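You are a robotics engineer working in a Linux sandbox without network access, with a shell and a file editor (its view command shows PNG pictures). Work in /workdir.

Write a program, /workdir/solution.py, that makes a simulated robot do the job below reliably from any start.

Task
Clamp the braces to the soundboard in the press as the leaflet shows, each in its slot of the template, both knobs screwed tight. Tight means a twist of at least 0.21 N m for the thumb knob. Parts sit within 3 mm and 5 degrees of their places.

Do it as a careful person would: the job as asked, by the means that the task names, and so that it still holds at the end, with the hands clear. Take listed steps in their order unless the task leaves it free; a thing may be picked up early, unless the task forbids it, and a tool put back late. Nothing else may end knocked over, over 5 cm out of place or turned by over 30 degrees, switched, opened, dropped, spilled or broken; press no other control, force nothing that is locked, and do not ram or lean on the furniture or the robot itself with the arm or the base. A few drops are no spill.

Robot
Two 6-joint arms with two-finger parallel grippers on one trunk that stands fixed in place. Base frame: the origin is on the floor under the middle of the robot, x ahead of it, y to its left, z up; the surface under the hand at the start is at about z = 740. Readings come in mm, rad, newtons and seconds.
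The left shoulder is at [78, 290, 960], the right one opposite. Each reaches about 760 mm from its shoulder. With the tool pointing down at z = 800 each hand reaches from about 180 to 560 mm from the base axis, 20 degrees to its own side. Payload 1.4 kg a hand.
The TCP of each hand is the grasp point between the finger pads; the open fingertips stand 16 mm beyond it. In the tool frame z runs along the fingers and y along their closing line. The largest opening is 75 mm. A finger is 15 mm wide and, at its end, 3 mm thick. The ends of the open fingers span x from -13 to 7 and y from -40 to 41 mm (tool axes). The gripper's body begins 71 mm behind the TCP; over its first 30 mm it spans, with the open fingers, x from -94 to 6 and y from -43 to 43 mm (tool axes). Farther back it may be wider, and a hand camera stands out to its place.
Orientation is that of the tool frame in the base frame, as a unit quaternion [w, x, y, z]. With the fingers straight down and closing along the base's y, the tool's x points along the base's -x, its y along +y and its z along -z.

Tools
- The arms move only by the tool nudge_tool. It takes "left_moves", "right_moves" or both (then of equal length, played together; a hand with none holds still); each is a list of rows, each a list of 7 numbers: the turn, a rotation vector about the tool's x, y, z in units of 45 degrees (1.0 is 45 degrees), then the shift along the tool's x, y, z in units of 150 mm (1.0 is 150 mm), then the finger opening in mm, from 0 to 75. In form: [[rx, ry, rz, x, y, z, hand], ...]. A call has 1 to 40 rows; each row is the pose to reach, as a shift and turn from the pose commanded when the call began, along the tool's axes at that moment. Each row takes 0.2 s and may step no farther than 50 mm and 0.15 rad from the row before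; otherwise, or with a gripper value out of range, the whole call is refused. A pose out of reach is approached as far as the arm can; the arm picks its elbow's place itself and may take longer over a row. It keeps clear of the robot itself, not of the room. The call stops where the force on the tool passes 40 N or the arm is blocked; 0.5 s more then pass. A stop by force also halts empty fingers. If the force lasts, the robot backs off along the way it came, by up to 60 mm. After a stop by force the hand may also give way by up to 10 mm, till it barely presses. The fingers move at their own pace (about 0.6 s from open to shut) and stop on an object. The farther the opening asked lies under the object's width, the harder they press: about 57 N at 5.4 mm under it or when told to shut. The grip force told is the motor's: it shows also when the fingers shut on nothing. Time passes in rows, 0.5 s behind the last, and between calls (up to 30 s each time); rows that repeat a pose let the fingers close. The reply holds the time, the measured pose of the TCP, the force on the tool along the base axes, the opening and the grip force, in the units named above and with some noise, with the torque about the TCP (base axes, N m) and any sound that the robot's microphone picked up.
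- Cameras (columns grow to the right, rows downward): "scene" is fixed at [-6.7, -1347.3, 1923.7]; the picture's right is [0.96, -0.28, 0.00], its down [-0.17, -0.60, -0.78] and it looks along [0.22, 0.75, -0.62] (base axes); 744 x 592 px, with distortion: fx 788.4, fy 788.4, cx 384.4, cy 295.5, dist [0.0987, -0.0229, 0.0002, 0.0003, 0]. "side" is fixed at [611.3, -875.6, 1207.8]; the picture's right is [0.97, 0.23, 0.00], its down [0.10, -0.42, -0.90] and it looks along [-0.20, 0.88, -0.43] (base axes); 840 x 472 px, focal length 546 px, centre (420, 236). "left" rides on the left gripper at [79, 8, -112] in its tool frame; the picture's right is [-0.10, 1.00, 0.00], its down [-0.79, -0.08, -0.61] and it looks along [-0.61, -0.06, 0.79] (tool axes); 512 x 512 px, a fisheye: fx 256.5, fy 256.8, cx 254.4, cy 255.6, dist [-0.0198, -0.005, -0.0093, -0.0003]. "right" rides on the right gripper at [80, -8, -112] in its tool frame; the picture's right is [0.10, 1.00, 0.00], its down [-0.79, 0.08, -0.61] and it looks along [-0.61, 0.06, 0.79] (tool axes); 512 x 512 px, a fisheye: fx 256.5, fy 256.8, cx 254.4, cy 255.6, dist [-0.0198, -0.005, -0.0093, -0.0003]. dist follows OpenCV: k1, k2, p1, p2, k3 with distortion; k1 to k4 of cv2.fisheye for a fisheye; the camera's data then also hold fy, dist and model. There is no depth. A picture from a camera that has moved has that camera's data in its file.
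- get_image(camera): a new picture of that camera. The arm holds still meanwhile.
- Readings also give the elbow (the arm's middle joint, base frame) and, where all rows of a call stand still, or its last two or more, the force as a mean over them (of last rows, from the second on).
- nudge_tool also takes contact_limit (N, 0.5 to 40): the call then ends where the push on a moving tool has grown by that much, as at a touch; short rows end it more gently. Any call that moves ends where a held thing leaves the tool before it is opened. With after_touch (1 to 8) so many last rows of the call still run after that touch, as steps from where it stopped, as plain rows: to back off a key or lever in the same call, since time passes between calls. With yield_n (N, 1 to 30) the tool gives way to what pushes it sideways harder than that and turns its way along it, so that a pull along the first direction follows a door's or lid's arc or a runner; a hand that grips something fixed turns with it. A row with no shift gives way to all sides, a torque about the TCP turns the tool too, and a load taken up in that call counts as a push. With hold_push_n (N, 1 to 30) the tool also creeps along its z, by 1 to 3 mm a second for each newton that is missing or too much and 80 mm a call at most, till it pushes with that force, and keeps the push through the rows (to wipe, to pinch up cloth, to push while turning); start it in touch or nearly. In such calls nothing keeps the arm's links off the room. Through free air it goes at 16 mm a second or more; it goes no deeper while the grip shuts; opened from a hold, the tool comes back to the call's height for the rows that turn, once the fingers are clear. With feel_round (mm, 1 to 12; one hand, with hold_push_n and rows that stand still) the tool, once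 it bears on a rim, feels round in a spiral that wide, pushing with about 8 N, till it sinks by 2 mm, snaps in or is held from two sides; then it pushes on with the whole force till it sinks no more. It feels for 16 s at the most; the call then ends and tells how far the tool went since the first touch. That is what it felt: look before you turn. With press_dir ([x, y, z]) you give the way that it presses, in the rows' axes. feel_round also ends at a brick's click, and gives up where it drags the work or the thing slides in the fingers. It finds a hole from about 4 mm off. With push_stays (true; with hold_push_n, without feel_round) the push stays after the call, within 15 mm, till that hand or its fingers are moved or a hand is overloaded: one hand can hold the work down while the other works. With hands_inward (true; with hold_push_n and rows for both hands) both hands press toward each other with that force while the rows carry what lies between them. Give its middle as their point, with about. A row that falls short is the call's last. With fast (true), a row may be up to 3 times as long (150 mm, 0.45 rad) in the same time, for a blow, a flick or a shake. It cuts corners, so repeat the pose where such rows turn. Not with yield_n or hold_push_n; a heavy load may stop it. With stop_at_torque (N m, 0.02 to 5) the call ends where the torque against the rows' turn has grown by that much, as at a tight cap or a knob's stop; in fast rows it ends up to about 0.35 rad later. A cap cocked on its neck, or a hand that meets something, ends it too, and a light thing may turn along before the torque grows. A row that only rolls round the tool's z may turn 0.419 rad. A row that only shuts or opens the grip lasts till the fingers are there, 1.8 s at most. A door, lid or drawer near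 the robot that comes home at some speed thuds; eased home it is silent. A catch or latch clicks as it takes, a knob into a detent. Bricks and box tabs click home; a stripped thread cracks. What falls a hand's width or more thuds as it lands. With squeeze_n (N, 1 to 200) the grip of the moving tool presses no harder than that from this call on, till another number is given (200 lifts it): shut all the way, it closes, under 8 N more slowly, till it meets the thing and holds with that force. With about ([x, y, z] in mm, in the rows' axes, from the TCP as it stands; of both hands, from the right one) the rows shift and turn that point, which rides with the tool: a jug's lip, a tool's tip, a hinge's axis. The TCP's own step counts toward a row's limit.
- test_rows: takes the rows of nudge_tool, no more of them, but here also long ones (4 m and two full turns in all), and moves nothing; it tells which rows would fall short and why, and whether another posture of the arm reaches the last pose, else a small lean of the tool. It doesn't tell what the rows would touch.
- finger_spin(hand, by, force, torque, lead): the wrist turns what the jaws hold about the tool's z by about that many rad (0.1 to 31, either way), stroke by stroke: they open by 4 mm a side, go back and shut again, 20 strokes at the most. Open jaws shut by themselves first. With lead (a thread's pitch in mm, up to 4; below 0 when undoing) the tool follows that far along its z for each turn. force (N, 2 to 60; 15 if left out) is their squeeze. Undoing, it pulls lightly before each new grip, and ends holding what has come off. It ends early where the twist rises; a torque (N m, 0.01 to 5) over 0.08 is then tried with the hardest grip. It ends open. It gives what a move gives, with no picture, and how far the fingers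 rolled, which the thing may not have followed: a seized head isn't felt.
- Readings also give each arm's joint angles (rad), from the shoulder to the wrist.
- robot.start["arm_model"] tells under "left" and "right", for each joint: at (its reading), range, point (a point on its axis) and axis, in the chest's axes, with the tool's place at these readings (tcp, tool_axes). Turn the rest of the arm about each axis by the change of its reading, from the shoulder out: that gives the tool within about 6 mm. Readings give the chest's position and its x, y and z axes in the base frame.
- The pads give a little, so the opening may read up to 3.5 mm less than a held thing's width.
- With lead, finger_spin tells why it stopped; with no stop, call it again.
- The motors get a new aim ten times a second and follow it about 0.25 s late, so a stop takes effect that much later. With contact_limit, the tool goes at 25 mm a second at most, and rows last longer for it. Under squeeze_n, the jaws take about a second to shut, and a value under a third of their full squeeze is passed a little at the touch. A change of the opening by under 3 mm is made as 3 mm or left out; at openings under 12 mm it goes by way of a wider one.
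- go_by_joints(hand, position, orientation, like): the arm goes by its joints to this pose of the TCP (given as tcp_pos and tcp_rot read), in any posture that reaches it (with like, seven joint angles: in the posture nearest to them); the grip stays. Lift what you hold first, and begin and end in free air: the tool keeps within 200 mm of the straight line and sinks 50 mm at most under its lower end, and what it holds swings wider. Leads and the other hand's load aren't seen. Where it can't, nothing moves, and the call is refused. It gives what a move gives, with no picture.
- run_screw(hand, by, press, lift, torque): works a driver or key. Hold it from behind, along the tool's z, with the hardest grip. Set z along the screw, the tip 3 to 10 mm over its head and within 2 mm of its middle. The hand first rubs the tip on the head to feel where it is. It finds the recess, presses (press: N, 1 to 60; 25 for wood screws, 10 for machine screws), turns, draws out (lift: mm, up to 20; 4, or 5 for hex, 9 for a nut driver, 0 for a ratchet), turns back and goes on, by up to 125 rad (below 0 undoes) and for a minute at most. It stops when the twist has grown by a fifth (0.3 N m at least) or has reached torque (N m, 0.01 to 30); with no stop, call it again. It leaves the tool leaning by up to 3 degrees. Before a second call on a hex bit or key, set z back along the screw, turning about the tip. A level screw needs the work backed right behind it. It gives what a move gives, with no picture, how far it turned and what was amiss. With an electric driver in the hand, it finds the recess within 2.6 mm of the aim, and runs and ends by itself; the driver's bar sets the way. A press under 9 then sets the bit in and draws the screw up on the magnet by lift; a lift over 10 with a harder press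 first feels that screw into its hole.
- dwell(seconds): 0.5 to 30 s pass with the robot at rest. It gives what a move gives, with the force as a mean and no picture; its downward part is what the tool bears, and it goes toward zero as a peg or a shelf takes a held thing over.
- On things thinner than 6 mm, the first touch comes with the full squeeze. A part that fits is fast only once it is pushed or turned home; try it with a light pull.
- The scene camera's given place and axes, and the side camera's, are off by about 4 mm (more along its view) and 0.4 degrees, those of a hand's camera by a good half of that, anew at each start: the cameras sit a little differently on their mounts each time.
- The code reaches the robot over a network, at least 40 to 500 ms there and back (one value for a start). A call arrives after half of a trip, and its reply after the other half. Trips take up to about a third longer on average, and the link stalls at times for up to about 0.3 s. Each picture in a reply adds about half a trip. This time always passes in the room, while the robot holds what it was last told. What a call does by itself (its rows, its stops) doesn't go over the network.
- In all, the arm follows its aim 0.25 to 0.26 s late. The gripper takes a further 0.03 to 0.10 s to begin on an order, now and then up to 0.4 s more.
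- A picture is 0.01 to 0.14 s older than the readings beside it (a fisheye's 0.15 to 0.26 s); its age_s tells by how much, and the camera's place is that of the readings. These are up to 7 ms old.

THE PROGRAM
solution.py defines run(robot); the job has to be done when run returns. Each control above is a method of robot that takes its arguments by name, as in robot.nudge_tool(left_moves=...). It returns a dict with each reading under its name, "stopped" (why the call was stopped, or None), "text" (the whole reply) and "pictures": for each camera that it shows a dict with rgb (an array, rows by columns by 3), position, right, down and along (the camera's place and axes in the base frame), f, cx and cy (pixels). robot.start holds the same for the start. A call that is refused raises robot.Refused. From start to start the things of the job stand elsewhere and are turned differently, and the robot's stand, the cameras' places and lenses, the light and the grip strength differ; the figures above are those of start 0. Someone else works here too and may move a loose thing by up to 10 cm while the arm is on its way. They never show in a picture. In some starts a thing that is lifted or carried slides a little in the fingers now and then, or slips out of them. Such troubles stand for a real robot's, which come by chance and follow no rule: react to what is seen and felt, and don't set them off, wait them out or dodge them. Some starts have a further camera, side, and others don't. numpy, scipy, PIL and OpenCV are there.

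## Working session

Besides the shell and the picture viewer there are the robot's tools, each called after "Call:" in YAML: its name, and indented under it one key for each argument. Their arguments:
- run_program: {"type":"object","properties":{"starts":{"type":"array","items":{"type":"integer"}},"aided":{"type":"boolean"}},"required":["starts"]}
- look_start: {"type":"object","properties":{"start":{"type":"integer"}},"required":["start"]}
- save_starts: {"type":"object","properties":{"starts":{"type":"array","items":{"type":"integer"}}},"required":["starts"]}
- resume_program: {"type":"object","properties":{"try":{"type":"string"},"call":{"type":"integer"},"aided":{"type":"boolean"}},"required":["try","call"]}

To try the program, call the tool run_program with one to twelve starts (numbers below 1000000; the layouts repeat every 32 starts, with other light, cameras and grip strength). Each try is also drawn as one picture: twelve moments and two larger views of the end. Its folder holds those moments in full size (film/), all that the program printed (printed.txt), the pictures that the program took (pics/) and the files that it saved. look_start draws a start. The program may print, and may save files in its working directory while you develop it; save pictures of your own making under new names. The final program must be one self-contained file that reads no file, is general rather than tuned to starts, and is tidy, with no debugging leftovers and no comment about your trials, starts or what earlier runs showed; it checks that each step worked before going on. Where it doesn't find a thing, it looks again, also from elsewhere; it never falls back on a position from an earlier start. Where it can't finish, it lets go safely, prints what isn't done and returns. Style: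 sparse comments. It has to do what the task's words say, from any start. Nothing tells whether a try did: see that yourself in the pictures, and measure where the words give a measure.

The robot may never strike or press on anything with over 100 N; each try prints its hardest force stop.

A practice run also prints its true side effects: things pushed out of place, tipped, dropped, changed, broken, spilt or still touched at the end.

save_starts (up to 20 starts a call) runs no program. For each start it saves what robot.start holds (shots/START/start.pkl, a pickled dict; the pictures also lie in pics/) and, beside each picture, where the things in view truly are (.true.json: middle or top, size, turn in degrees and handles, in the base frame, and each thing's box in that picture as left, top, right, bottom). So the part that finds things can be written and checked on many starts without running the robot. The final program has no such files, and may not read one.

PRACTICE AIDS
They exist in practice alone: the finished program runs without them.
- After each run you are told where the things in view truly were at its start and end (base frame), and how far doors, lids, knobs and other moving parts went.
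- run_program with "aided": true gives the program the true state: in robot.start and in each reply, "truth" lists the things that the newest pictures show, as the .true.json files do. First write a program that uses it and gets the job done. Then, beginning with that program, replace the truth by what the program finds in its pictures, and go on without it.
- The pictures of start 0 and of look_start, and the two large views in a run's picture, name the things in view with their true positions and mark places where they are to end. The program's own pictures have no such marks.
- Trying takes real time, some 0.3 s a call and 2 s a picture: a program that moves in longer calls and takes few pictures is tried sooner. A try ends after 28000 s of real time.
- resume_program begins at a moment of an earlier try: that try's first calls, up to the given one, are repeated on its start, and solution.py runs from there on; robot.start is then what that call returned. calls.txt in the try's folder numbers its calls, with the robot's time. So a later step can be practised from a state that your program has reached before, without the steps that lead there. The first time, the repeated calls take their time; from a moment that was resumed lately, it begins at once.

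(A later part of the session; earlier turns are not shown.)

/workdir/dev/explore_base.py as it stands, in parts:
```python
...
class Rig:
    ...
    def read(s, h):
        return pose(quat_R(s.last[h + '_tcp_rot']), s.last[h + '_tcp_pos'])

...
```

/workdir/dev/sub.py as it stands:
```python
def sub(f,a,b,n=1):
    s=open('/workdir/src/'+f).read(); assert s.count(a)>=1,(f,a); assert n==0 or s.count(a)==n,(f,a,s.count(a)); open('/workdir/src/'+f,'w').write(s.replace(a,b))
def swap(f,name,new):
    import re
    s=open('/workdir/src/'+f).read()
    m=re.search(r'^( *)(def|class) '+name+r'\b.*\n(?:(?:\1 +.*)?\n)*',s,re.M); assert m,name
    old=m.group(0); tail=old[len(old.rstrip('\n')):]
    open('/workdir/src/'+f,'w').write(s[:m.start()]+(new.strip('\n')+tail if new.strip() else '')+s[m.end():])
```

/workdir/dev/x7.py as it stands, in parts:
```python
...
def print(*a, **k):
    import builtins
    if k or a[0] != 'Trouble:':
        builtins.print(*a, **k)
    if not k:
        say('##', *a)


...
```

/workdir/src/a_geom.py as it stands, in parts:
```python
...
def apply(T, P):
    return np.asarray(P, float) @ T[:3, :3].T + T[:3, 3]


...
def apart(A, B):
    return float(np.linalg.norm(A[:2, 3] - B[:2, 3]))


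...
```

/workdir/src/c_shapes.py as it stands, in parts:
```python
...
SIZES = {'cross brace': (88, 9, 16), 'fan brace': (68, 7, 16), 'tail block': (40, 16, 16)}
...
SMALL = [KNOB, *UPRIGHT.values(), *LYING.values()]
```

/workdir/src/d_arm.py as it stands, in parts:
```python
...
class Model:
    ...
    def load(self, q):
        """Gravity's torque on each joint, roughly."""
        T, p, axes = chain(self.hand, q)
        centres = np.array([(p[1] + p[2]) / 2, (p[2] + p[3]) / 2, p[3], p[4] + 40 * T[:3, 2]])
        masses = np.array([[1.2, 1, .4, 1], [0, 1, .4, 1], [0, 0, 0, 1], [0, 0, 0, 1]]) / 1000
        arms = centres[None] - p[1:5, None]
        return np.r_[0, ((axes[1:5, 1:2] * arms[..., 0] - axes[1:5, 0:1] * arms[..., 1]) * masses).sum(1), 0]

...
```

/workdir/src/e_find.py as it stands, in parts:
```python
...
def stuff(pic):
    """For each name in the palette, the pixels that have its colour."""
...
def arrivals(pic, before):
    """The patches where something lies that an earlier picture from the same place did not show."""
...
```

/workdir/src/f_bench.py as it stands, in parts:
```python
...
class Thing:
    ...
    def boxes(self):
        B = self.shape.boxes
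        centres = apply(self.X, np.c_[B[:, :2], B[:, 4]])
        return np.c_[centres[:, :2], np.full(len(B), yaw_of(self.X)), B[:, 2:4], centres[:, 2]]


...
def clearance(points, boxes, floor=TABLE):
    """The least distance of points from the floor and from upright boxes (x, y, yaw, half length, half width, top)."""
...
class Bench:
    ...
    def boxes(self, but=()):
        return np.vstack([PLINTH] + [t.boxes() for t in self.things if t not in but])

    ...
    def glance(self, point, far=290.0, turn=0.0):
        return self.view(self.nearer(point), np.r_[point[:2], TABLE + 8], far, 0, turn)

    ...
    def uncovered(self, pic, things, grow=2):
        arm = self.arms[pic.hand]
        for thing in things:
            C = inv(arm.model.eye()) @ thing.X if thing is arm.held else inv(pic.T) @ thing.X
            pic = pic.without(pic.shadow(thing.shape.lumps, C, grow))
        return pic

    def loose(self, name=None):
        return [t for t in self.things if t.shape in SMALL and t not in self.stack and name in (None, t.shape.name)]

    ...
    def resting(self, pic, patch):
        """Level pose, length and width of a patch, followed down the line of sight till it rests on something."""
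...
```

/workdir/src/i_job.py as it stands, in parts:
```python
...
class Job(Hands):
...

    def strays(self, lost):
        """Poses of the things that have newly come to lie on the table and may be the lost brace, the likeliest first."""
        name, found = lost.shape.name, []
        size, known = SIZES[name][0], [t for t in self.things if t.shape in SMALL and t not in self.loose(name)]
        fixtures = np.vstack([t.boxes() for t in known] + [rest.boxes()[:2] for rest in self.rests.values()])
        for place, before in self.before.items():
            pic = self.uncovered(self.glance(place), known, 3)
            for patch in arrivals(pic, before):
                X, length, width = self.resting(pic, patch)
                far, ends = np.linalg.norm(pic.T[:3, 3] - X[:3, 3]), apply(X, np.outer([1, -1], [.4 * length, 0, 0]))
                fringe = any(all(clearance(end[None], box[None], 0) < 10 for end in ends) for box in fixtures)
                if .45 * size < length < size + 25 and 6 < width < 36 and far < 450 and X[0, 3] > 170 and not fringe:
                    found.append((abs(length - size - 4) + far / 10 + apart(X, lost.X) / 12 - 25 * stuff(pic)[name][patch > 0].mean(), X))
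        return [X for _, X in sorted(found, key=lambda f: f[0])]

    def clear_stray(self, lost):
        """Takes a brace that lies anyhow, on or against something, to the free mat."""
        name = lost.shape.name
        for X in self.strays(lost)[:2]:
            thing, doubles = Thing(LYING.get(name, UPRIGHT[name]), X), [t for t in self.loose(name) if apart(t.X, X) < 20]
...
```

```bash
cd /workdir; python3 - <<'EOF'
import pickle,numpy as np
rows=pickle.load(open('/tmp/strayev0.pkl','rb'))+pickle.load(open('/tmp/strayev1.pkl','rb'))
print(len(rows), len({(r['run'],r['i']) for r in rows}))
T=[r for r in rows if r['dist']<16]; F=[r for r in rows if r['dist']>=40]
print(len(T),len(F))
for key in ('fill','thick','col','wood','tpl','fr','width'):
    print(key,'T',np.percentile([r[key] for r in T],[0,2,5,10,25,50,90]).round(2),'F',np.percentile([r[key] for r in F],[10,25,50,75,90,95,100]).round(2))
def ev(ok,label):
    S={(r['run'],r['i']) for r in T}
    print(label,'true kept',sum(map(ok,T)),'/',len(T),'sessions',len({(r['run'],r['i']) for r in T if ok(r)}),'/',len(S),'false kept',sum(map(ok,F)),'/',len(F))
ev(lambda r:r['fr']>=10,'fr10')
for f in (.6,.7,.75,.8,.85):
    ev(lambda r:r['fr']>=10 and r['fill']>f,f'fr10 fill{f}')
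    ev(lambda r:r['fill']>f,f'fill{f}')
for t in (5,6,7,8): ev(lambda r:r['fr']>=10 and r['thick']>t,f'fr10 thick{t}')
for t in (.1,.2,.3,.5): ev(lambda r:r['fr']>=10 and r['wood']>t,f'fr10 wood{t}')
for t in (.1,.2,.3,.5): ev(lambda r:r['fr']>=10 and r['col']>t,f'fr10 col{t}')
for r in F:
    if r['fr']>=10 and r['fill']>.75: print(r['run'][4:],r['i'],r['k'],r['name'][:4],r['X'].round(),*[f"{k} {r[k]:.2f}" for k in ('length','width','far','fr','fill','thick','col','wood','tpl')],r['lum'].round(1))
EOF
```

```text
437 50
165 213
fill T [0.57 0.7  0.82 0.92 0.98 1.01 1.02] F [0.52 0.66 0.82 0.95 1.   1.01 1.03]
thick T [ 9.15 13.76 15.93 16.34 19.85 22.34 31.14] F [ 6.41  7.78 10.32 14.38 19.01 21.68 25.95]
col T [0.28 0.36 0.44 0.51 0.71 0.84 1.  ] F [0.   0.   0.08 0.48 0.94 0.99 1.  ]
wood T [0.71 0.82 0.88 0.96 0.99 1.   1.  ] F [0.14 0.86 0.98 1.   1.   1.   1.  ]
tpl T [0.   0.   0.   0.   0.   0.   0.01] F [0.   0.   0.   0.   0.15 0.66 1.  ]
fr T [ 30.95  34.61  41.12  52.44  68.91  82.27 179.64] F [ 10.24  18.32  71.74 217.81 258.5  271.47 326.76]
width T [ 8.43 13.36 14.46 15.54 19.77 22.91 31.99] F [ 6.9   8.35 12.2  17.41 25.02 27.08 35.51]
fr10 true kept 165 / 165 sessions 42 / 42 false kept 193 / 213
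fr10 fill0.6 true kept 164 / 165 sessions 42 / 42 false kept 157 / 213
fill0.6 true kept 164 / 165 sessions 42 / 42 false kept 176 / 213
fr10 fill0.7 true kept 161 / 165 sessions 42 / 42 false kept 129 / 213
fill0.7 true kept 161 / 165 sessions 42 / 42 false kept 148 / 213
fr10 fill0.75 true kept 160 / 165 sessions 42 / 42 false kept 114 / 213
fill0.75 true kept 160 / 165 sessions 42 / 42 false kept 130 / 213
fr10 fill0.8 true kept 158 / 165 sessions 42 / 42 false kept 98 / 213
fill0.8 true kept 158 / 165 sessions 42 / 42 false kept 114 / 213
fr10 fill0.85 true kept 155 / 165 sessions 42 / 42 false kept 84 / 213
fill0.85 true kept 155 / 165 sessions 42 / 42 false kept 100 / 213
fr10 thick5 true kept 165 / 165 sessions 42 / 42 false kept 188 / 213
fr10 thick6 true kept 165 / 165 sessions 42 / 42 false kept 183 / 213
fr10 thick7 true kept 165 / 165 sessions 42 / 42 false kept 159 / 213
fr10 thick8 true kept 165 / 165 sessions 42 / 42 false kept 141 / 213
fr10 wood0.1 true kept 165 / 165 sessions 42 / 42 false kept 175 / 213
fr10 wood0.2 true kept 165 / 165 sessions 42 / 42 false kept 167 / 213
fr10 wood0.3 true kept 165 / 165 sessions 42 / 42 false kept 165 / 213
fr10 wood0.5 true kept 165 / 165 sessions 42 / 42 false kept 161 / 213
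fr10 col0.1 true kept 165 / 165 sessions 42 / 42 false kept 88 / 213
fr10 col0.2 true kept 165 / 165 sessions 42 / 42 false kept 72 / 213
fr10 col0.3 true kept 164 / 165 sessions 42 / 42 false kept 61 / 213
fr10 col0.5 true kept 148 / 165 sessions 41 / 42 false kept 48 / 213
start13 59 9 cros [404.  31. 774.] length 52.46 width 9.08 far 363.79 fr 212.34 fill 0.98 thick 10.50 col 0.89 wood 0.94 tpl 0.00 [2.5 1.6 1.4]
start13 196 1 fan  [ 464. -292.  740.] length 85.19 width 8.51 far 328.46 fr 74.18 fill 0.94 thick 9.80 col 0.07 wood 1.00 tpl 0.00 [1.7 1.1 0.9]
start13 196 4 fan  [ 462. -286.  750.] length 89.97 width 7.29 far 284.35 fr 74.07 fill 0.95 thick 10.61 col 0.08 wood 1.00 tpl 0.00 [2.1 1.3 1. ]
start13 238 1 tail [ 417. -319.  740.] length 18.35 width 11.28 far 309.58 fr 12.29 fill 0.98 thick 11.24 col 0.00 wood 1.00 tpl 0.00 [1.7 1.  0.9]
start13 238 3 tail [ 424. -318.  740.] length 27.31 width 11.45 far 345.10 fr 14.07 fill 1.01 thick 12.87 col 0.00 wood 1.00 tpl 0.00 [1.9 1.3 1. ]
start13 238 6 tail [523. -51. 773.] length 25.36 width 7.65 far 362.07 fr 24.08 fill 0.94 thick 6.57 col 0.00 wood 0.00 tpl 1.00 [2.4 0.8 0.3]
start13 238 7 tail [606.  12. 773.] length 35.42 width 7.65 far 345.66 fr 10.85 fill 0.91 thick 7.74 col 0.70 wood 0.79 tpl 0.21 [1.5 0.5 0.2]
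start17 58 3 cros [576. -82. 773.] length 42.97 width 10.51 far 446.97 fr 172.97 fill 0.98 thick 11.45 col 0.08 wood 1.00 tpl 0.00 [2.  1.  0.7]
start17 124 0 cros [ 258. -332.  740.] length 57.61 width 11.83 far 314.57 fr 71.56 fill 0.84 thick 11.42 col 0.35 wood 0.35 tpl 0.00 [0.8 0.6 0.6]
start17 124 8 cros [871. -69. 740.] length 46.73 width 19.31 far 445.69 fr 278.32 fill 0.80 thick 8.09 col 0.00 wood 1.00 tpl 0.00 [1.4 0.5 0.4]
start17 203 11 tail [563.  91. 773.] length 18.36 width 6.15 far 267.69 fr 19.12 fill 0.98 thick 5.73 col 0.21 wood 0.21 tpl 0.79 [2.6 0.8 0.3]
start17 220 6 tail [524. -48. 773.] length 27.62 width 7.60 far 363.52 fr 24.66 fill 0.92 thick 6.60 col 0.00 wood 0.00 tpl 1.00 [2.2 0.7 0.3]
start22 99 3 cros [ 419. -200.  750.] length 75.06 width 8.13 far 334.23 fr 67.05 fill 0.98 thick 10.73 col 1.00 wood 1.00 tpl 0.00 [2.1 1.3 1. ]
start22 99 4 cros [ 418. -200.  750.] length 79.90 width 6.81 far 284.09 fr 68.31 fill 0.96 thick 10.32 col 0.90 wood 1.00 tpl 0.00 [2.2 1.3 1.1]
start22 99 6 cros [ 411. -196.  740.] length 48.57 width 10.26 far 357.40 fr 48.82 fill 0.96 thick 10.31 col 0.87 wood 1.00 tpl 0.00 [1.2 0.7 0.5]
start22 193 0 tail [ 399. -204.  750.] length 20.42 width 9.04 far 406.86 fr 25.04 fill 1.03 thick 6.07 col 0.00 wood 1.00 tpl 0.00 [2.1 1.3 1.1]
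start22 193 3 tail [ 380. -163.  740.] length 22.76 width 10.60 far 335.27 fr 12.44 fill 0.94 thick 10.76 col 0.00 wood 1.00 tpl 0.00 [2.1 1.3 1.1]
start22 193 3 tail [ 414. -200.  750.] length 63.44 width 7.50 far 331.86 fr 57.70 fill 0.98 thick 9.58 col 0.00 wood 1.00 tpl 0.00 [2.  1.2 1. ]
start22 193 6 tail [ 411. -196.  740.] length 47.31 width 9.78 far 354.89 fr 48.05 fill 0.96 thick 10.24 col 0.00 wood 1.00 tpl 0.00 [1.2 0.7 0.4]
start22 193 10 tail [512. 169. 764.] length 33.79 width 8.65 far 285.31 fr 51.45 fill 0.89 thick 9.44 col 0.38 wood 0.85 tpl 0.15 [1.8 0.6 0.3]
start22 193 10 tail [540.  87. 773.] length 38.00 width 10.64 far 318.57 fr 47.79 fill 0.83 thick 9.19 col 0.44 wood 0.77 tpl 0.21 [1.3 0.5 0.3]
start22 193 10 tail [583. 140. 773.] length 25.77 width 8.62 far 316.79 fr 20.72 fill 1.00 thick 9.14 col 0.16 wood 1.00 tpl 0.00 [1.9 1.  0.7]
start22 193 10 tail [542. -75. 773.] length 47.60 width 11.27 far 422.46 fr 54.72 fill 0.86 thick 12.19 col 0.12 wood 0.95 tpl 0.05 [1.7 0.8 0.6]
start5 69 8 cros [ 830. -167.  740.] length 111.02 width 9.92 far 409.20 fr 189.10 fill 0.92 thick 6.11 col 0.21 wood 1.00 tpl 0.00 [1.6 0.9 0.7]
start5 107 8 cros [ 829. -163.  740.] length 109.08 width 14.17 far 409.65 fr 189.65 fill 0.78 thick 7.44 col 0.18 wood 1.00 tpl 0.00 [1.5 0.8 0.7]
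start5 223 4 fan  [ 533. -204.  740.] length 87.61 width 8.34 far 310.15 fr 11.17 fill 0.99 thick 9.26 col 0.16 wood 1.00 tpl 0.00 [2.2 1.3 1. ]
start5 223 4 fan  [495. -23. 773.] length 61.59 width 13.54 far 352.72 fr 37.57 fill 0.99 thick 15.09 col 0.45 wood 0.97 tpl 0.03 [1.8 0.8 0.5]
start5 242 1 fan  [ 438. -287.  740.] length 65.02 width 22.00 far 323.19 fr 86.05 fill 0.86 thick 21.70 col 0.18 wood 1.00 tpl 0.00 [2.3 1.3 1.1]
start5 283 3 tail [ 436. -314.  740.] length 26.05 width 9.44 far 346.88 fr 100.37 fill 1.00 thick 11.13 col 0.00 wood 1.00 tpl 0.00 [1.  0.6 0.5]
start16 61 6 cros [185. -21. 784.] length 55.34 width 24.30 far 268.11 fr 281.86 fill 0.76 thick 22.00 col 0.98 wood 0.98 tpl 0.00 [0.2 0.2 0.1]
start16 80 12 cros [232. 377. 740.] length 50.98 width 14.34 far 307.50 fr 165.22 fill 0.82 thick 12.47 col 0.44 wood 0.44 tpl 0.00 [0.8 0.5 0.6]
start16 115 6 cros [185. -22. 784.] length 54.14 width 22.02 far 270.47 fr 280.85 fill 0.89 thick 21.66 col 0.97 wood 0.97 tpl 0.00 [0.2 0.1 0.1]
start16 186 6 fan  [194. -27. 766.] length 34.76 width 16.97 far 279.52 fr 64.49 fill 0.75 thick 14.95 col 0.00 wood 1.00 tpl 0.00 [0.2 0.2 0.1]
start16 186 6 fan  [ 526. -164.  782.] length 69.23 width 12.36 far 371.76 fr 87.15 fill 0.82 thick 11.93 col 0.58 wood 1.00 tpl 0.00 [1.9 1.1 0.9]
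start16 186 7 fan  [ 537. -165.  782.] length 62.57 width 12.65 far 284.62 fr 86.49 fill 0.97 thick 13.38 col 0.77 wood 1.00 tpl 0.00 [1.5 0.7 0.5]
start16 186 11 fan  [546. -25. 773.] length 38.51 width 6.91 far 343.36 fr 10.77 fill 0.79 thick 6.23 col 0.00 wood 1.00 tpl 0.00 [2.7 0.9 0.6]
start16 227 11 tail [546. -27. 773.] length 33.79 width 6.76 far 344.69 fr 10.06 fill 0.77 thick 6.26 col 1.00 wood 1.00 tpl 0.00 [2.8 0.9 0.6]
start16 227 12 tail [224. 338. 740.] length 27.93 width 10.51 far 318.88 fr 198.58 fill 0.82 thick 11.90 col 0.00 wood 0.53 tpl 0.00 [0.2 0.2 0.2]
start19 64 1 cros [ 601. -392.  740.] length 49.76 width 14.01 far 346.40 fr 17.44 fill 0.89 thick 18.09 col 0.29 wood 1.00 tpl 0.00 [1.8 0.8 0.6]
start19 64 2 cros [ 605. -391.  740.] length 54.87 width 14.72 far 250.98 fr 16.56 fill 0.87 thick 19.54 col 0.21 wood 1.00 tpl 0.00 [1.9 0.9 0.6]
start19 64 5 cros [ 602. -390.  740.] length 40.76 width 11.35 far 289.24 fr 14.74 fill 0.88 thick 12.95 col 0.26 wood 1.00 tpl 0.00 [2.6 1.2 0.9]
start19 64 6 cros [190. -24. 784.] length 51.39 width 27.58 far 267.55 fr 231.76 fill 0.94 thick 25.95 col 0.89 wood 0.89 tpl 0.00 [0.2 0.1 0.1]
start19 95 6 cros [187. -23. 784.] length 52.08 width 25.23 far 266.14 fr 231.72 fill 0.83 thick 21.84 col 0.97 wood 0.97 tpl 0.00 [0.2 0.1 0.1]
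start19 112 3 cros [ 250. -188.  740.] length 60.37 width 6.29 far 303.92 fr 149.36 fill 0.85 thick 6.80 col 0.93 wood 0.93 tpl 0.00 [1.  0.7 0.6]
start19 112 6 cros [190. -24. 784.] length 57.11 width 26.61 far 265.57 fr 232.91 fill 0.82 thick 21.80 col 0.94 wood 0.94 tpl 0.00 [0.2 0.1 0.1]
start19 140 4 cros [536. -48. 773.] length 95.24 width 16.00 far 348.70 fr 73.85 fill 0.97 thick 13.79 col 0.59 wood 1.00 tpl 0.00 [2.4 1.4 1.1]
start19 140 5 cros [553. -51. 773.] length 58.06 width 22.27 far 297.79 fr 79.99 fill 0.96 thick 19.70 col 0.39 wood 0.92 tpl 0.08 [2.1 1.1 0.8]
start19 140 6 cros [185. -22. 784.] length 47.84 width 27.07 far 264.52 fr 231.14 fill 0.78 thick 17.76 col 0.95 wood 0.95 tpl 0.00 [0.2 0.1 0.1]
start19 140 6 cros [533. -45. 773.] length 89.74 width 20.25 far 365.42 fr 71.74 fill 0.95 thick 22.27 col 0.36 wood 1.00 tpl 0.00 [2.  0.9 0.6]
start19 140 7 cros [535. -43. 773.] length 92.73 width 18.75 far 279.96 fr 69.32 fill 0.94 thick 19.70 col 0.41 wood 0.85 tpl 0.15 [2.7 1.4 1.2]
start19 140 8 cros [534. -48. 773.] length 83.84 width 22.71 far 180.94 fr 73.15 fill 0.93 thick 20.89 col 0.41 wood 0.69 tpl 0.31 [2.8 1.3 1. ]
start19 140 10 cros [532. -49. 773.] length 92.58 width 25.15 far 405.89 fr 77.58 fill 0.87 thick 20.80 col 0.26 wood 0.99 tpl 0.01 [2.5 1.  0.6]
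start19 140 11 cros [561. -43. 773.] length 44.31 width 31.27 far 365.10 fr 76.56 fill 1.02 thick 23.43 col 0.18 wood 0.87 tpl 0.13 [2.1 0.8 0.4]
start19 140 11 cros [790.  92. 740.] length 99.10 width 6.77 far 415.62 fr 252.59 fill 0.91 thick 9.30 col 0.08 wood 0.08 tpl 0.00 [1.3 1.  1. ]
start19 216 3 fan  [ 190. -164.  756.] length 33.91 width 13.37 far 301.96 fr 209.81 fill 0.85 thick 12.24 col 0.00 wood 0.95 tpl 0.00 [0.2 0.1 0.1]
start19 216 5 fan  [ 534. -283.  764.] length 48.87 width 8.00 far 209.79 fr 10.90 fill 0.87 thick 14.09 col 0.01 wood 1.00 tpl 0.00 [2.3 1.4 1.2]
start19 233 0 fan  [ 475. -302.  750.] length 74.47 width 25.29 far 383.83 fr 57.90 fill 1.01 thick 25.39 col 0.24 wood 1.00 tpl 0.00 [1.7 1.  0.8]
start19 233 1 fan  [ 479. -312.  764.] length 81.19 width 24.04 far 301.02 fr 56.07 fill 1.01 thick 24.41 col 0.17 wood 1.00 tpl 0.00 [2.  1.2 1. ]
start19 233 3 fan  [ 189. -162.  784.] length 62.64 width 12.72 far 275.20 fr 222.40 fill 0.78 thick 12.32 col 0.00 wood 0.93 tpl 0.00 [0.2 0.1 0.1]
start19 233 6 fan  [185. -21. 784.] length 44.21 width 25.61 far 265.23 fr 229.20 fill 0.85 thick 22.36 col 0.00 wood 1.00 tpl 0.00 [0.2 0.1 0.1]
start19 252 0 fan  [ 324. -349.  740.] length 91.76 width 15.48 far 321.74 fr 43.12 fill 1.02 thick 17.21 col 0.00 wood 1.00 tpl 0.00 [2.  1.3 1.1]
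start19 252 3 fan  [ 189. -158.  784.] length 69.24 width 13.11 far 277.90 fr 228.36 fill 0.89 thick 16.31 col 0.00 wood 0.88 tpl 0.00 [0.2 0.1 0.1]
start19 252 3 fan  [ 325. -348.  740.] length 90.63 width 13.86 far 312.80 fr 41.39 fill 1.02 thick 14.00 col 0.00 wood 1.00 tpl 0.00 [2.6 1.7 1.4]
start19 252 6 fan  [181. -21. 784.] length 36.94 width 25.24 far 265.11 fr 225.68 fill 0.88 thick 21.50 col 0.00 wood 0.99 tpl 0.00 [0.2 0.1 0.1]
start19 271 0 fan  [ 323. -350.  740.] length 92.15 width 15.39 far 318.25 fr 44.88 fill 1.02 thick 17.02 col 0.00 wood 1.00 tpl 0.00 [2.1 1.3 1.1]
start19 271 0 fan  [ 304. -520.  740.] length 34.91 width 12.20 far 302.41 fr 183.80 fill 1.03 thick 13.54 col 0.00 wood 1.00 tpl 0.00 [3.2 2.1 1.8]
start19 271 0 fan  [ 344. -555.  740.] length 45.55 width 12.50 far 318.03 fr 216.94 fill 1.02 thick 14.24 col 0.00 wood 1.00 tpl 0.00 [3.2 2.  1.7]
start19 271 1 fan  [ 339. -553.  740.] length 53.81 width 16.91 far 305.75 fr 217.81 fill 0.98 thick 16.96 col 0.00 wood 1.00 tpl 0.00 [1.7 1.2 0.9]
start19 271 3 fan  [ 308. -521.  740.] length 39.59 width 18.70 far 396.87 fr 185.77 fill 1.01 thick 15.70 col 0.00 wood 1.00 tpl 0.00 [1.7 1.2 0.9]
start19 271 3 fan  [ 325. -347.  740.] length 90.94 width 13.72 far 313.30 fr 41.24 fill 1.01 thick 16.36 col 0.00 wood 1.00 tpl 0.00 [2.6 1.7 1.5]
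start19 271 3 fan  [ 346. -554.  740.] length 47.51 width 17.41 far 425.31 fr 218.14 fill 1.01 thick 15.45 col 0.00 wood 1.00 tpl 0.00 [1.7 1.2 0.8]
start19 271 6 fan  [186. -21. 784.] length 51.06 width 26.64 far 265.08 fr 231.33 fill 0.80 thick 20.97 col 0.00 wood 0.96 tpl 0.00 [0.2 0.1 0.1]
start19 312 6 tail [187. -22. 784.] length 53.01 width 27.10 far 266.49 fr 231.20 fill 0.88 thick 24.80 col 0.00 wood 0.92 tpl 0.00 [0.2 0.1 0.1]
start19 329 6 tail [188. -22. 784.] length 53.15 width 24.29 far 264.00 fr 230.44 fill 0.82 thick 21.41 col 0.00 wood 0.99 tpl 0.00 [0.2 0.1 0.1]
start19 329 6 tail [ 480. -108.  773.] length 23.32 width 6.72 far 334.31 fr 21.75 fill 0.98 thick 7.15 col 0.00 wood 0.00 tpl 1.00 [2.3 0.7 0.3]
start3 68 3 cros [ 187. -167.  784.] length 49.66 width 16.86 far 279.52 fr 262.29 fill 0.78 thick 14.60 col 0.94 wood 0.94 tpl 0.00 [0.2 0.1 0.1]
start3 92 3 cros [ 188. -168.  784.] length 46.06 width 14.21 far 279.67 fr 258.64 fill 0.86 thick 16.14 col 0.96 wood 0.96 tpl 0.00 [0.2 0.1 0.1]
start3 169 3 cros [ 187. -165.  784.] length 50.08 width 19.00 far 279.42 fr 263.12 fill 0.77 thick 16.13 col 0.98 wood 0.98 tpl 0.00 [0.2 0.1 0.1]
start3 274 3 tail [ 188. -166.  784.] length 40.64 width 11.40 far 278.76 fr 257.93 fill 0.91 thick 13.11 col 0.00 wood 0.98 tpl 0.00 [0.2 0.1 0.1]
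start3 274 6 tail [194. -31. 771.] length 36.76 width 16.32 far 277.53 fr 273.44 fill 0.90 thick 16.29 col 0.00 wood 0.92 tpl 0.00 [0.2 0.1 0.1]
start3 274 7 tail [ 516. -149.  773.] length 35.72 width 7.15 far 276.56 fr 10.30 fill 0.96 thick 7.98 col 0.88 wood 0.88 tpl 0.12 [1.8 0.5 0.3]
start3 293 0 tail [ 295. -361.  740.] length 27.62 width 10.30 far 312.86 fr 68.55 fill 1.00 thick 13.39 col 0.00 wood 1.00 tpl 0.00 [1.8 1.2 1. ]
start3 293 0 tail [ 328. -410.  740.] length 43.16 width 15.98 far 305.44 fr 38.97 fill 1.00 thick 18.62 col 0.00 wood 1.00 tpl 0.00 [2.3 1.5 1.3]
start3 293 3 tail [ 177. -160.  784.] length 31.59 width 8.00 far 284.65 fr 266.75 fill 0.81 thick 9.42 col 0.00 wood 0.91 tpl 0.00 [0.2 0.1 0.1]
start3 293 3 tail [ 190. -160.  740.] length 19.90 width 8.75 far 321.16 fr 251.13 fill 0.75 thick 9.58 col 0.00 wood 0.91 tpl 0.00 [0.2 0.1 0.1]
start3 293 3 tail [ 300. -365.  740.] length 30.06 width 13.86 far 317.77 fr 67.59 fill 0.90 thick 14.23 col 0.00 wood 1.00 tpl 0.00 [2.4 1.6 1.5]
start3 293 3 tail [ 329. -413.  740.] length 44.74 width 13.82 far 341.30 fr 37.86 fill 1.01 thick 16.05 col 0.00 wood 1.00 tpl 0.00 [2.6 1.7 1.5]
start3 293 5 tail [ 530. -264.  782.] length 26.08 width 6.52 far 193.74 fr 69.39 fill 0.89 thick 7.85 col 0.13 wood 1.00 tpl 0.00 [0.4 0.2 0.1]
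start3 293 6 tail [194. -32. 766.] length 37.37 width 19.50 far 281.21 fr 277.28 fill 0.77 thick 12.59 col 0.00 wood 0.88 tpl 0.00 [0.2 0.1 0.1]
start3 293 7 tail [ 516. -148.  773.] length 35.32 width 6.86 far 274.32 fr 10.52 fill 0.93 thick 7.92 col 0.99 wood 0.99 tpl 0.01 [1.8 0.5 0.3]
start9 57 10 cros [492.   2. 773.] length 62.96 width 12.50 far 357.33 fr 191.73 fill 0.98 thick 13.33 col 0.00 wood 0.93 tpl 0.07 [2.1 0.9 0.6]
start9 57 10 cros [556.   9. 773.] length 49.30 width 12.98 far 371.61 fr 170.08 fill 0.91 thick 13.86 col 0.00 wood 0.92 tpl 0.08 [2.3 0.9 0.5]
start9 57 10 cros [615. 158. 764.] length 89.90 width 8.35 far 338.13 fr 185.33 fill 0.99 thick 7.57 col 0.96 wood 1.00 tpl 0.00 [1.9 1.1 0.9]
start9 122 4 cros [534.  38. 773.] length 40.87 width 8.80 far 407.02 fr 83.31 fill 0.96 thick 7.39 col 0.00 wood 0.95 tpl 0.05 [1.9 0.8 0.5]
start9 122 6 cros [189. -27. 784.] length 41.57 width 18.22 far 263.04 fr 239.78 fill 0.79 thick 13.74 col 0.91 wood 0.91 tpl 0.00 [0.2 0.1 0.1]
start9 122 8 cros [ 849. -157.  740.] length 103.51 width 11.11 far 428.14 fr 208.43 fill 0.92 thick 6.39 col 0.23 wood 0.99 tpl 0.00 [1.6 0.9 0.7]
start9 173 3 fan  [ 479. -205.  750.] length 32.26 width 6.90 far 360.54 fr 37.04 fill 1.00 thick 8.07 col 0.19 wood 1.00 tpl 0.00 [1.8 1.  0.8]
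start9 173 3 fan  [ 514. -172.  740.] length 37.45 width 12.29 far 396.42 fr 15.02 fill 1.00 thick 13.11 col 0.14 wood 1.00 tpl 0.00 [1.3 0.8 0.6]
start9 173 4 fan  [ 486. -206.  750.] length 32.66 width 7.06 far 289.59 fr 29.82 fill 0.98 thick 8.64 col 0.19 wood 1.00 tpl 0.00 [2.2 1.3 1. ]
start9 173 4 fan  [ 530. -233.  740.] length 37.25 width 8.05 far 308.89 fr 11.78 fill 0.97 thick 9.22 col 0.24 wood 1.00 tpl 0.00 [2.1 1.2 0.9]
start9 173 6 fan  [ 389. -208.  750.] length 38.13 width 7.08 far 345.65 fr 33.31 fill 0.93 thick 7.40 col 0.33 wood 1.00 tpl 0.00 [0.6 0.4 0.2]
start9 173 7 fan  [ 490. -201.  740.] length 33.56 width 10.08 far 303.43 fr 26.68 fill 0.98 thick 10.04 col 0.78 wood 1.00 tpl 0.00 [1.1 0.6 0.4]
start9 173 8 fan  [ 852. -188.  740.] length 31.40 width 10.44 far 436.58 fr 326.76 fill 1.01 thick 6.51 col 0.60 wood 1.00 tpl 0.00 [2.2 1.3 1.1]
start9 173 8 fan  [ 847. -135.  740.] length 50.94 width 10.95 far 425.11 fr 302.72 fill 1.00 thick 6.34 col 0.81 wood 1.00 tpl 0.00 [1.6 0.8 0.7]
start9 173 9 fan  [193. 180. 764.] length 34.13 width 20.34 far 285.75 fr 109.15 fill 0.75 thick 14.92 col 0.00 wood 0.68 tpl 0.00 [0.3 0.2 0.2]
start9 173 11 fan  [572.  10. 773.] length 59.42 width 6.20 far 324.13 fr 10.35 fill 0.77 thick 6.93 col 0.00 wood 1.00 tpl 0.00 [2.5 0.8 0.5]
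start9 234 0 tail [ 365. -253.  764.] length 52.42 width 22.80 far 356.10 fr 14.97 fill 0.82 thick 17.09 col 0.00 wood 1.00 tpl 0.00 [1.8 1.  0.8]
start9 234 0 tail [ 467. -210.  750.] length 52.97 width 11.90 far 429.27 fr 56.88 fill 1.01 thick 9.61 col 0.00 wood 1.00 tpl 0.00 [2.2 1.3 1.1]
start9 234 0 tail [ 471. -233.  750.] length 60.88 width 6.88 far 418.08 fr 56.25 fill 0.95 thick 6.24 col 0.00 wood 1.00 tpl 0.00 [1.1 0.7 0.6]
start9 234 6 tail [189. -27. 740.] length 22.19 width 14.25 far 306.77 fr 233.28 fill 0.84 thick 12.44 col 0.00 wood 0.92 tpl 0.00 [0.2 0.1 0.1]
start9 234 6 tail [471.   8. 773.] length 44.55 width 9.45 far 331.41 fr 20.43 fill 0.85 thick 8.49 col 0.00 wood 0.00 tpl 1.00 [2.3 0.7 0.3]
start9 234 10 tail [509.  26. 773.] length 22.59 width 9.74 far 347.15 fr 11.75 fill 0.86 thick 10.02 col 0.52 wood 0.52 tpl 0.48 [2.4 0.7 0.3]
start9 234 11 tail [545.  73. 773.] length 18.49 width 6.74 far 271.26 fr 22.46 fill 0.82 thick 6.07 col 0.02 wood 0.02 tpl 0.98 [2.7 0.8 0.3]
start9 253 3 tail [ 188. -162.  774.] length 23.28 width 15.57 far 286.54 fr 175.02 fill 0.81 thick 11.62 col 0.00 wood 0.91 tpl 0.00 [0.2 0.1 0.1]
```

```bash
cd /workdir; python3 - <<'EOF'
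import pickle,numpy as np
rows=pickle.load(open('/tmp/strayev0.pkl','rb'))+pickle.load(open('/tmp/strayev1.pkl','rb'))
T=[r for r in rows if r['dist']<16]; F=[r for r in rows if r['dist']>=40]
ok=lambda r:r['col']>.27 and r['thick']>12.5 and r['X'][0]>205 and r['fill']>.0
print(sum(map(ok,T)),len({(r['run'],r['i']) for r in T if ok(r)}))
for r in F:
    if ok(r): print(r['run'][4:],r['i'],r['k'],r['name'][:4],r['X'].round(),*[f"{k} {r[k]:.2f}" for k in ('length','width','far','fr','fill','thick','col','wood','tpl')],r['lum'].round(1))
EOF
```

```text
163 42
start5 223 4 fan  [ 377. -207.  750.] length 73.50 width 11.70 far 282.44 fr 2.82 fill 0.91 thick 13.56 col 0.37 wood 1.00 tpl 0.00 [1.  0.5 0.4]
start5 223 4 fan  [495. -23. 773.] length 61.59 width 13.54 far 352.72 fr 37.57 fill 0.99 thick 15.09 col 0.45 wood 0.97 tpl 0.03 [1.8 0.8 0.5]
start16 186 7 fan  [ 537. -165.  782.] length 62.57 width 12.65 far 284.62 fr 86.49 fill 0.97 thick 13.38 col 0.77 wood 1.00 tpl 0.00 [1.5 0.7 0.5]
start19 64 1 cros [ 601. -392.  740.] length 49.76 width 14.01 far 346.40 fr 17.44 fill 0.89 thick 18.09 col 0.29 wood 1.00 tpl 0.00 [1.8 0.8 0.6]
start19 140 4 cros [536. -48. 773.] length 95.24 width 16.00 far 348.70 fr 73.85 fill 0.97 thick 13.79 col 0.59 wood 1.00 tpl 0.00 [2.4 1.4 1.1]
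start19 140 5 cros [553. -51. 773.] length 58.06 width 22.27 far 297.79 fr 79.99 fill 0.96 thick 19.70 col 0.39 wood 0.92 tpl 0.08 [2.1 1.1 0.8]
start19 140 6 cros [533. -45. 773.] length 89.74 width 20.25 far 365.42 fr 71.74 fill 0.95 thick 22.27 col 0.36 wood 1.00 tpl 0.00 [2.  0.9 0.6]
start19 140 7 cros [535. -43. 773.] length 92.73 width 18.75 far 279.96 fr 69.32 fill 0.94 thick 19.70 col 0.41 wood 0.85 tpl 0.15 [2.7 1.4 1.2]
start19 140 8 cros [534. -48. 773.] length 83.84 width 22.71 far 180.94 fr 73.15 fill 0.93 thick 20.89 col 0.41 wood 0.69 tpl 0.31 [2.8 1.3 1. ]
start9 122 0 cros [ 382. -251.  740.] length 62.40 width 22.45 far 378.00 fr 29.57 fill 0.72 thick 17.77 col 0.80 wood 0.99 tpl 0.00 [1.6 0.9 0.7]
start9 122 3 cros [ 386. -250.  740.] length 72.92 width 29.37 far 319.33 fr 38.94 fill 0.54 thick 19.06 col 0.91 wood 1.00 tpl 0.00 [2.  1.2 0.9]
start9 122 4 cros [ 385. -246.  750.] length 70.79 width 32.20 far 278.21 fr 38.58 fill 0.45 thick 16.61 col 0.87 wood 1.00 tpl 0.00 [2.1 1.3 1.1]
start9 173 6 fan  [ 514. -177.  740.] length 33.78 width 14.44 far 400.39 fr 7.89 fill 1.00 thick 15.84 col 0.38 wood 1.00 tpl 0.00 [1.2 0.8 0.6]
```

```bash
cd /workdir; python3 - <<'EOF'
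exec(open('dev/sub.py').read())
swap('i_job.py','strays','''
    def strays(self, lost):
        """Poses of the things that have newly come to lie on the table and may be the lost brace, the likeliest first."""
        name, found = lost.shape.name, []
        size, known = SIZES[name][0], [t for t in self.things if t.shape in SMALL and t not in self.loose(name)]
        fixtures = np.vstack([t.boxes() for t in known] + [rest.boxes()[:2] for rest in self.rests.values()])
        for place, before in self.before.items():
            pic = self.uncovered(self.glance(place), known, 3)
            for patch in arrivals(pic, before):
                X, length, width = self.resting(pic, patch)
                far, ends = np.linalg.norm(pic.T[:3, 3] - X[:3, 3]), apply(X, np.outer([1, -1], [.4 * length, 0, 0]))
                core = 2 * cv2.distanceTransform(patch, cv2.DIST_L2, 3).max() * far / pic.f[0]
                colour = stuff(pic)[name][patch > 0].mean()
                fringe = any(all(clearance(end[None], box[None], 0) < 10 for end in ends) for box in fixtures)
                alike = .45 * size < length < size + 25 and width < 36 and core > 12 and colour > .25
                if alike and far < 450 and X[0, 3] > 205 and not fringe:
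                    found.append((abs(length - size - 4) + far / 10 + apart(X, lost.X) / 12 - 25 * colour, X))
        return [X for _, X in sorted(found, key=lambda f: f[0])]
''')
EOF
cat src/b_vision.py | sed -n 1,60p; ./mk.sh x7
```

```text
# Pictures and edges

GAMMA = 1.75


class Picture:
    """A fisheye picture. T is the camera's pose, cov its uncertainty, free the pixels that are not covered."""

    def __init__(self, data, gains=1.0):
        self.img = np.ascontiguousarray(data['rgb'] * gains, np.float32)
        self.f = np.array([data['f'], data['fy']], float)
        self.c = np.array([data['cx'], data['cy']], float)
        self.k = np.array(data['dist'], float)
        h, w = self.img.shape[:2]
        self.free = (np.hypot(*np.meshgrid(np.arange(w) - self.c[0], np.arange(h) - self.c[1])) < 1.02 * self.f[0]).astype(np.uint8)
        self.T, self.cov = np.eye(4), np.zeros((6, 6))

    def stretch(self, angle):
        u, k = np.minimum(angle, 1.3) ** 2, self.k
        return 1 + u * (k[0] + u * (k[1] + u * (k[2] + u * k[3])))

    def lens(self, P):
        r = np.hypot(P[:, 0], P[:, 1]) + 1e-9
        angle = np.arctan2(r, P[:, 2])
        return P[:, :2] * (angle * self.stretch(angle) / r)[:, None] * self.f + self.c

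    def project(self, P):
        return self.lens(apply(inv(self.T), np.reshape(P, (-1, 3))))

    def on_plane(self, uv, z):
        d = (np.reshape(uv, (-1, 2)) - self.c) / self.f
        angle = r = np.hypot(d[:, 0], d[:, 1]) + 1e-9
        for _ in range(5):
            angle = r / self.stretch(angle)
        ray = np.c_[d * (np.sin(angle) / r)[:, None], np.cos(angle)] @ self.T[:3, :3].T
        return self.T[:3, 3] + ray * ((z - self.T[2, 3]) / np.minimum(ray[:, 2], -1e-3))[:, None]

    def sample(self, uv, img=None, mode=cv2.INTER_LINEAR):
        uv = np.asarray(uv, np.float32)
        return cv2.remap(self.img if img is None else img, uv[..., 0], uv[..., 1], mode)

    def ortho(self, T, xs, ys):
        """Colours on a grid in the plane of T, and where they are seen."""
        X, Y = np.meshgrid(xs, ys)
        uv = self.project(apply(T, np.c_[X.ravel(), Y.ravel(), np.zeros(X.size)])).reshape(*X.shape, 2)
        return self.sample(uv), self.sample(uv, self.free, cv2.INTER_NEAREST) > 0

    def shadow(self, lumps, C, grow=0):
        """The pixels covered by convex lumps of points that lie at C in the camera's frame."""
        mask = np.zeros_like(self.free)
        for points in lumps:
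            uv = np.clip(self.lens(apply(C, points)), -900, 1400)
            cv2.fillConvexPoly(mask, cv2.convexHull(np.round(uv * 8).astype(np.int32)), 1, shift=3)
        return cv2.dilate(mask, cv2.getStructuringElement(cv2.MORPH_ELLIPSE, (2 * grow + 1,) * 2))

    def without(self, mask):
        pic = object.__new__(Picture)
        pic.__dict__.update(self.__dict__, free=self.free & (mask == 0))
2246 solution.py
```

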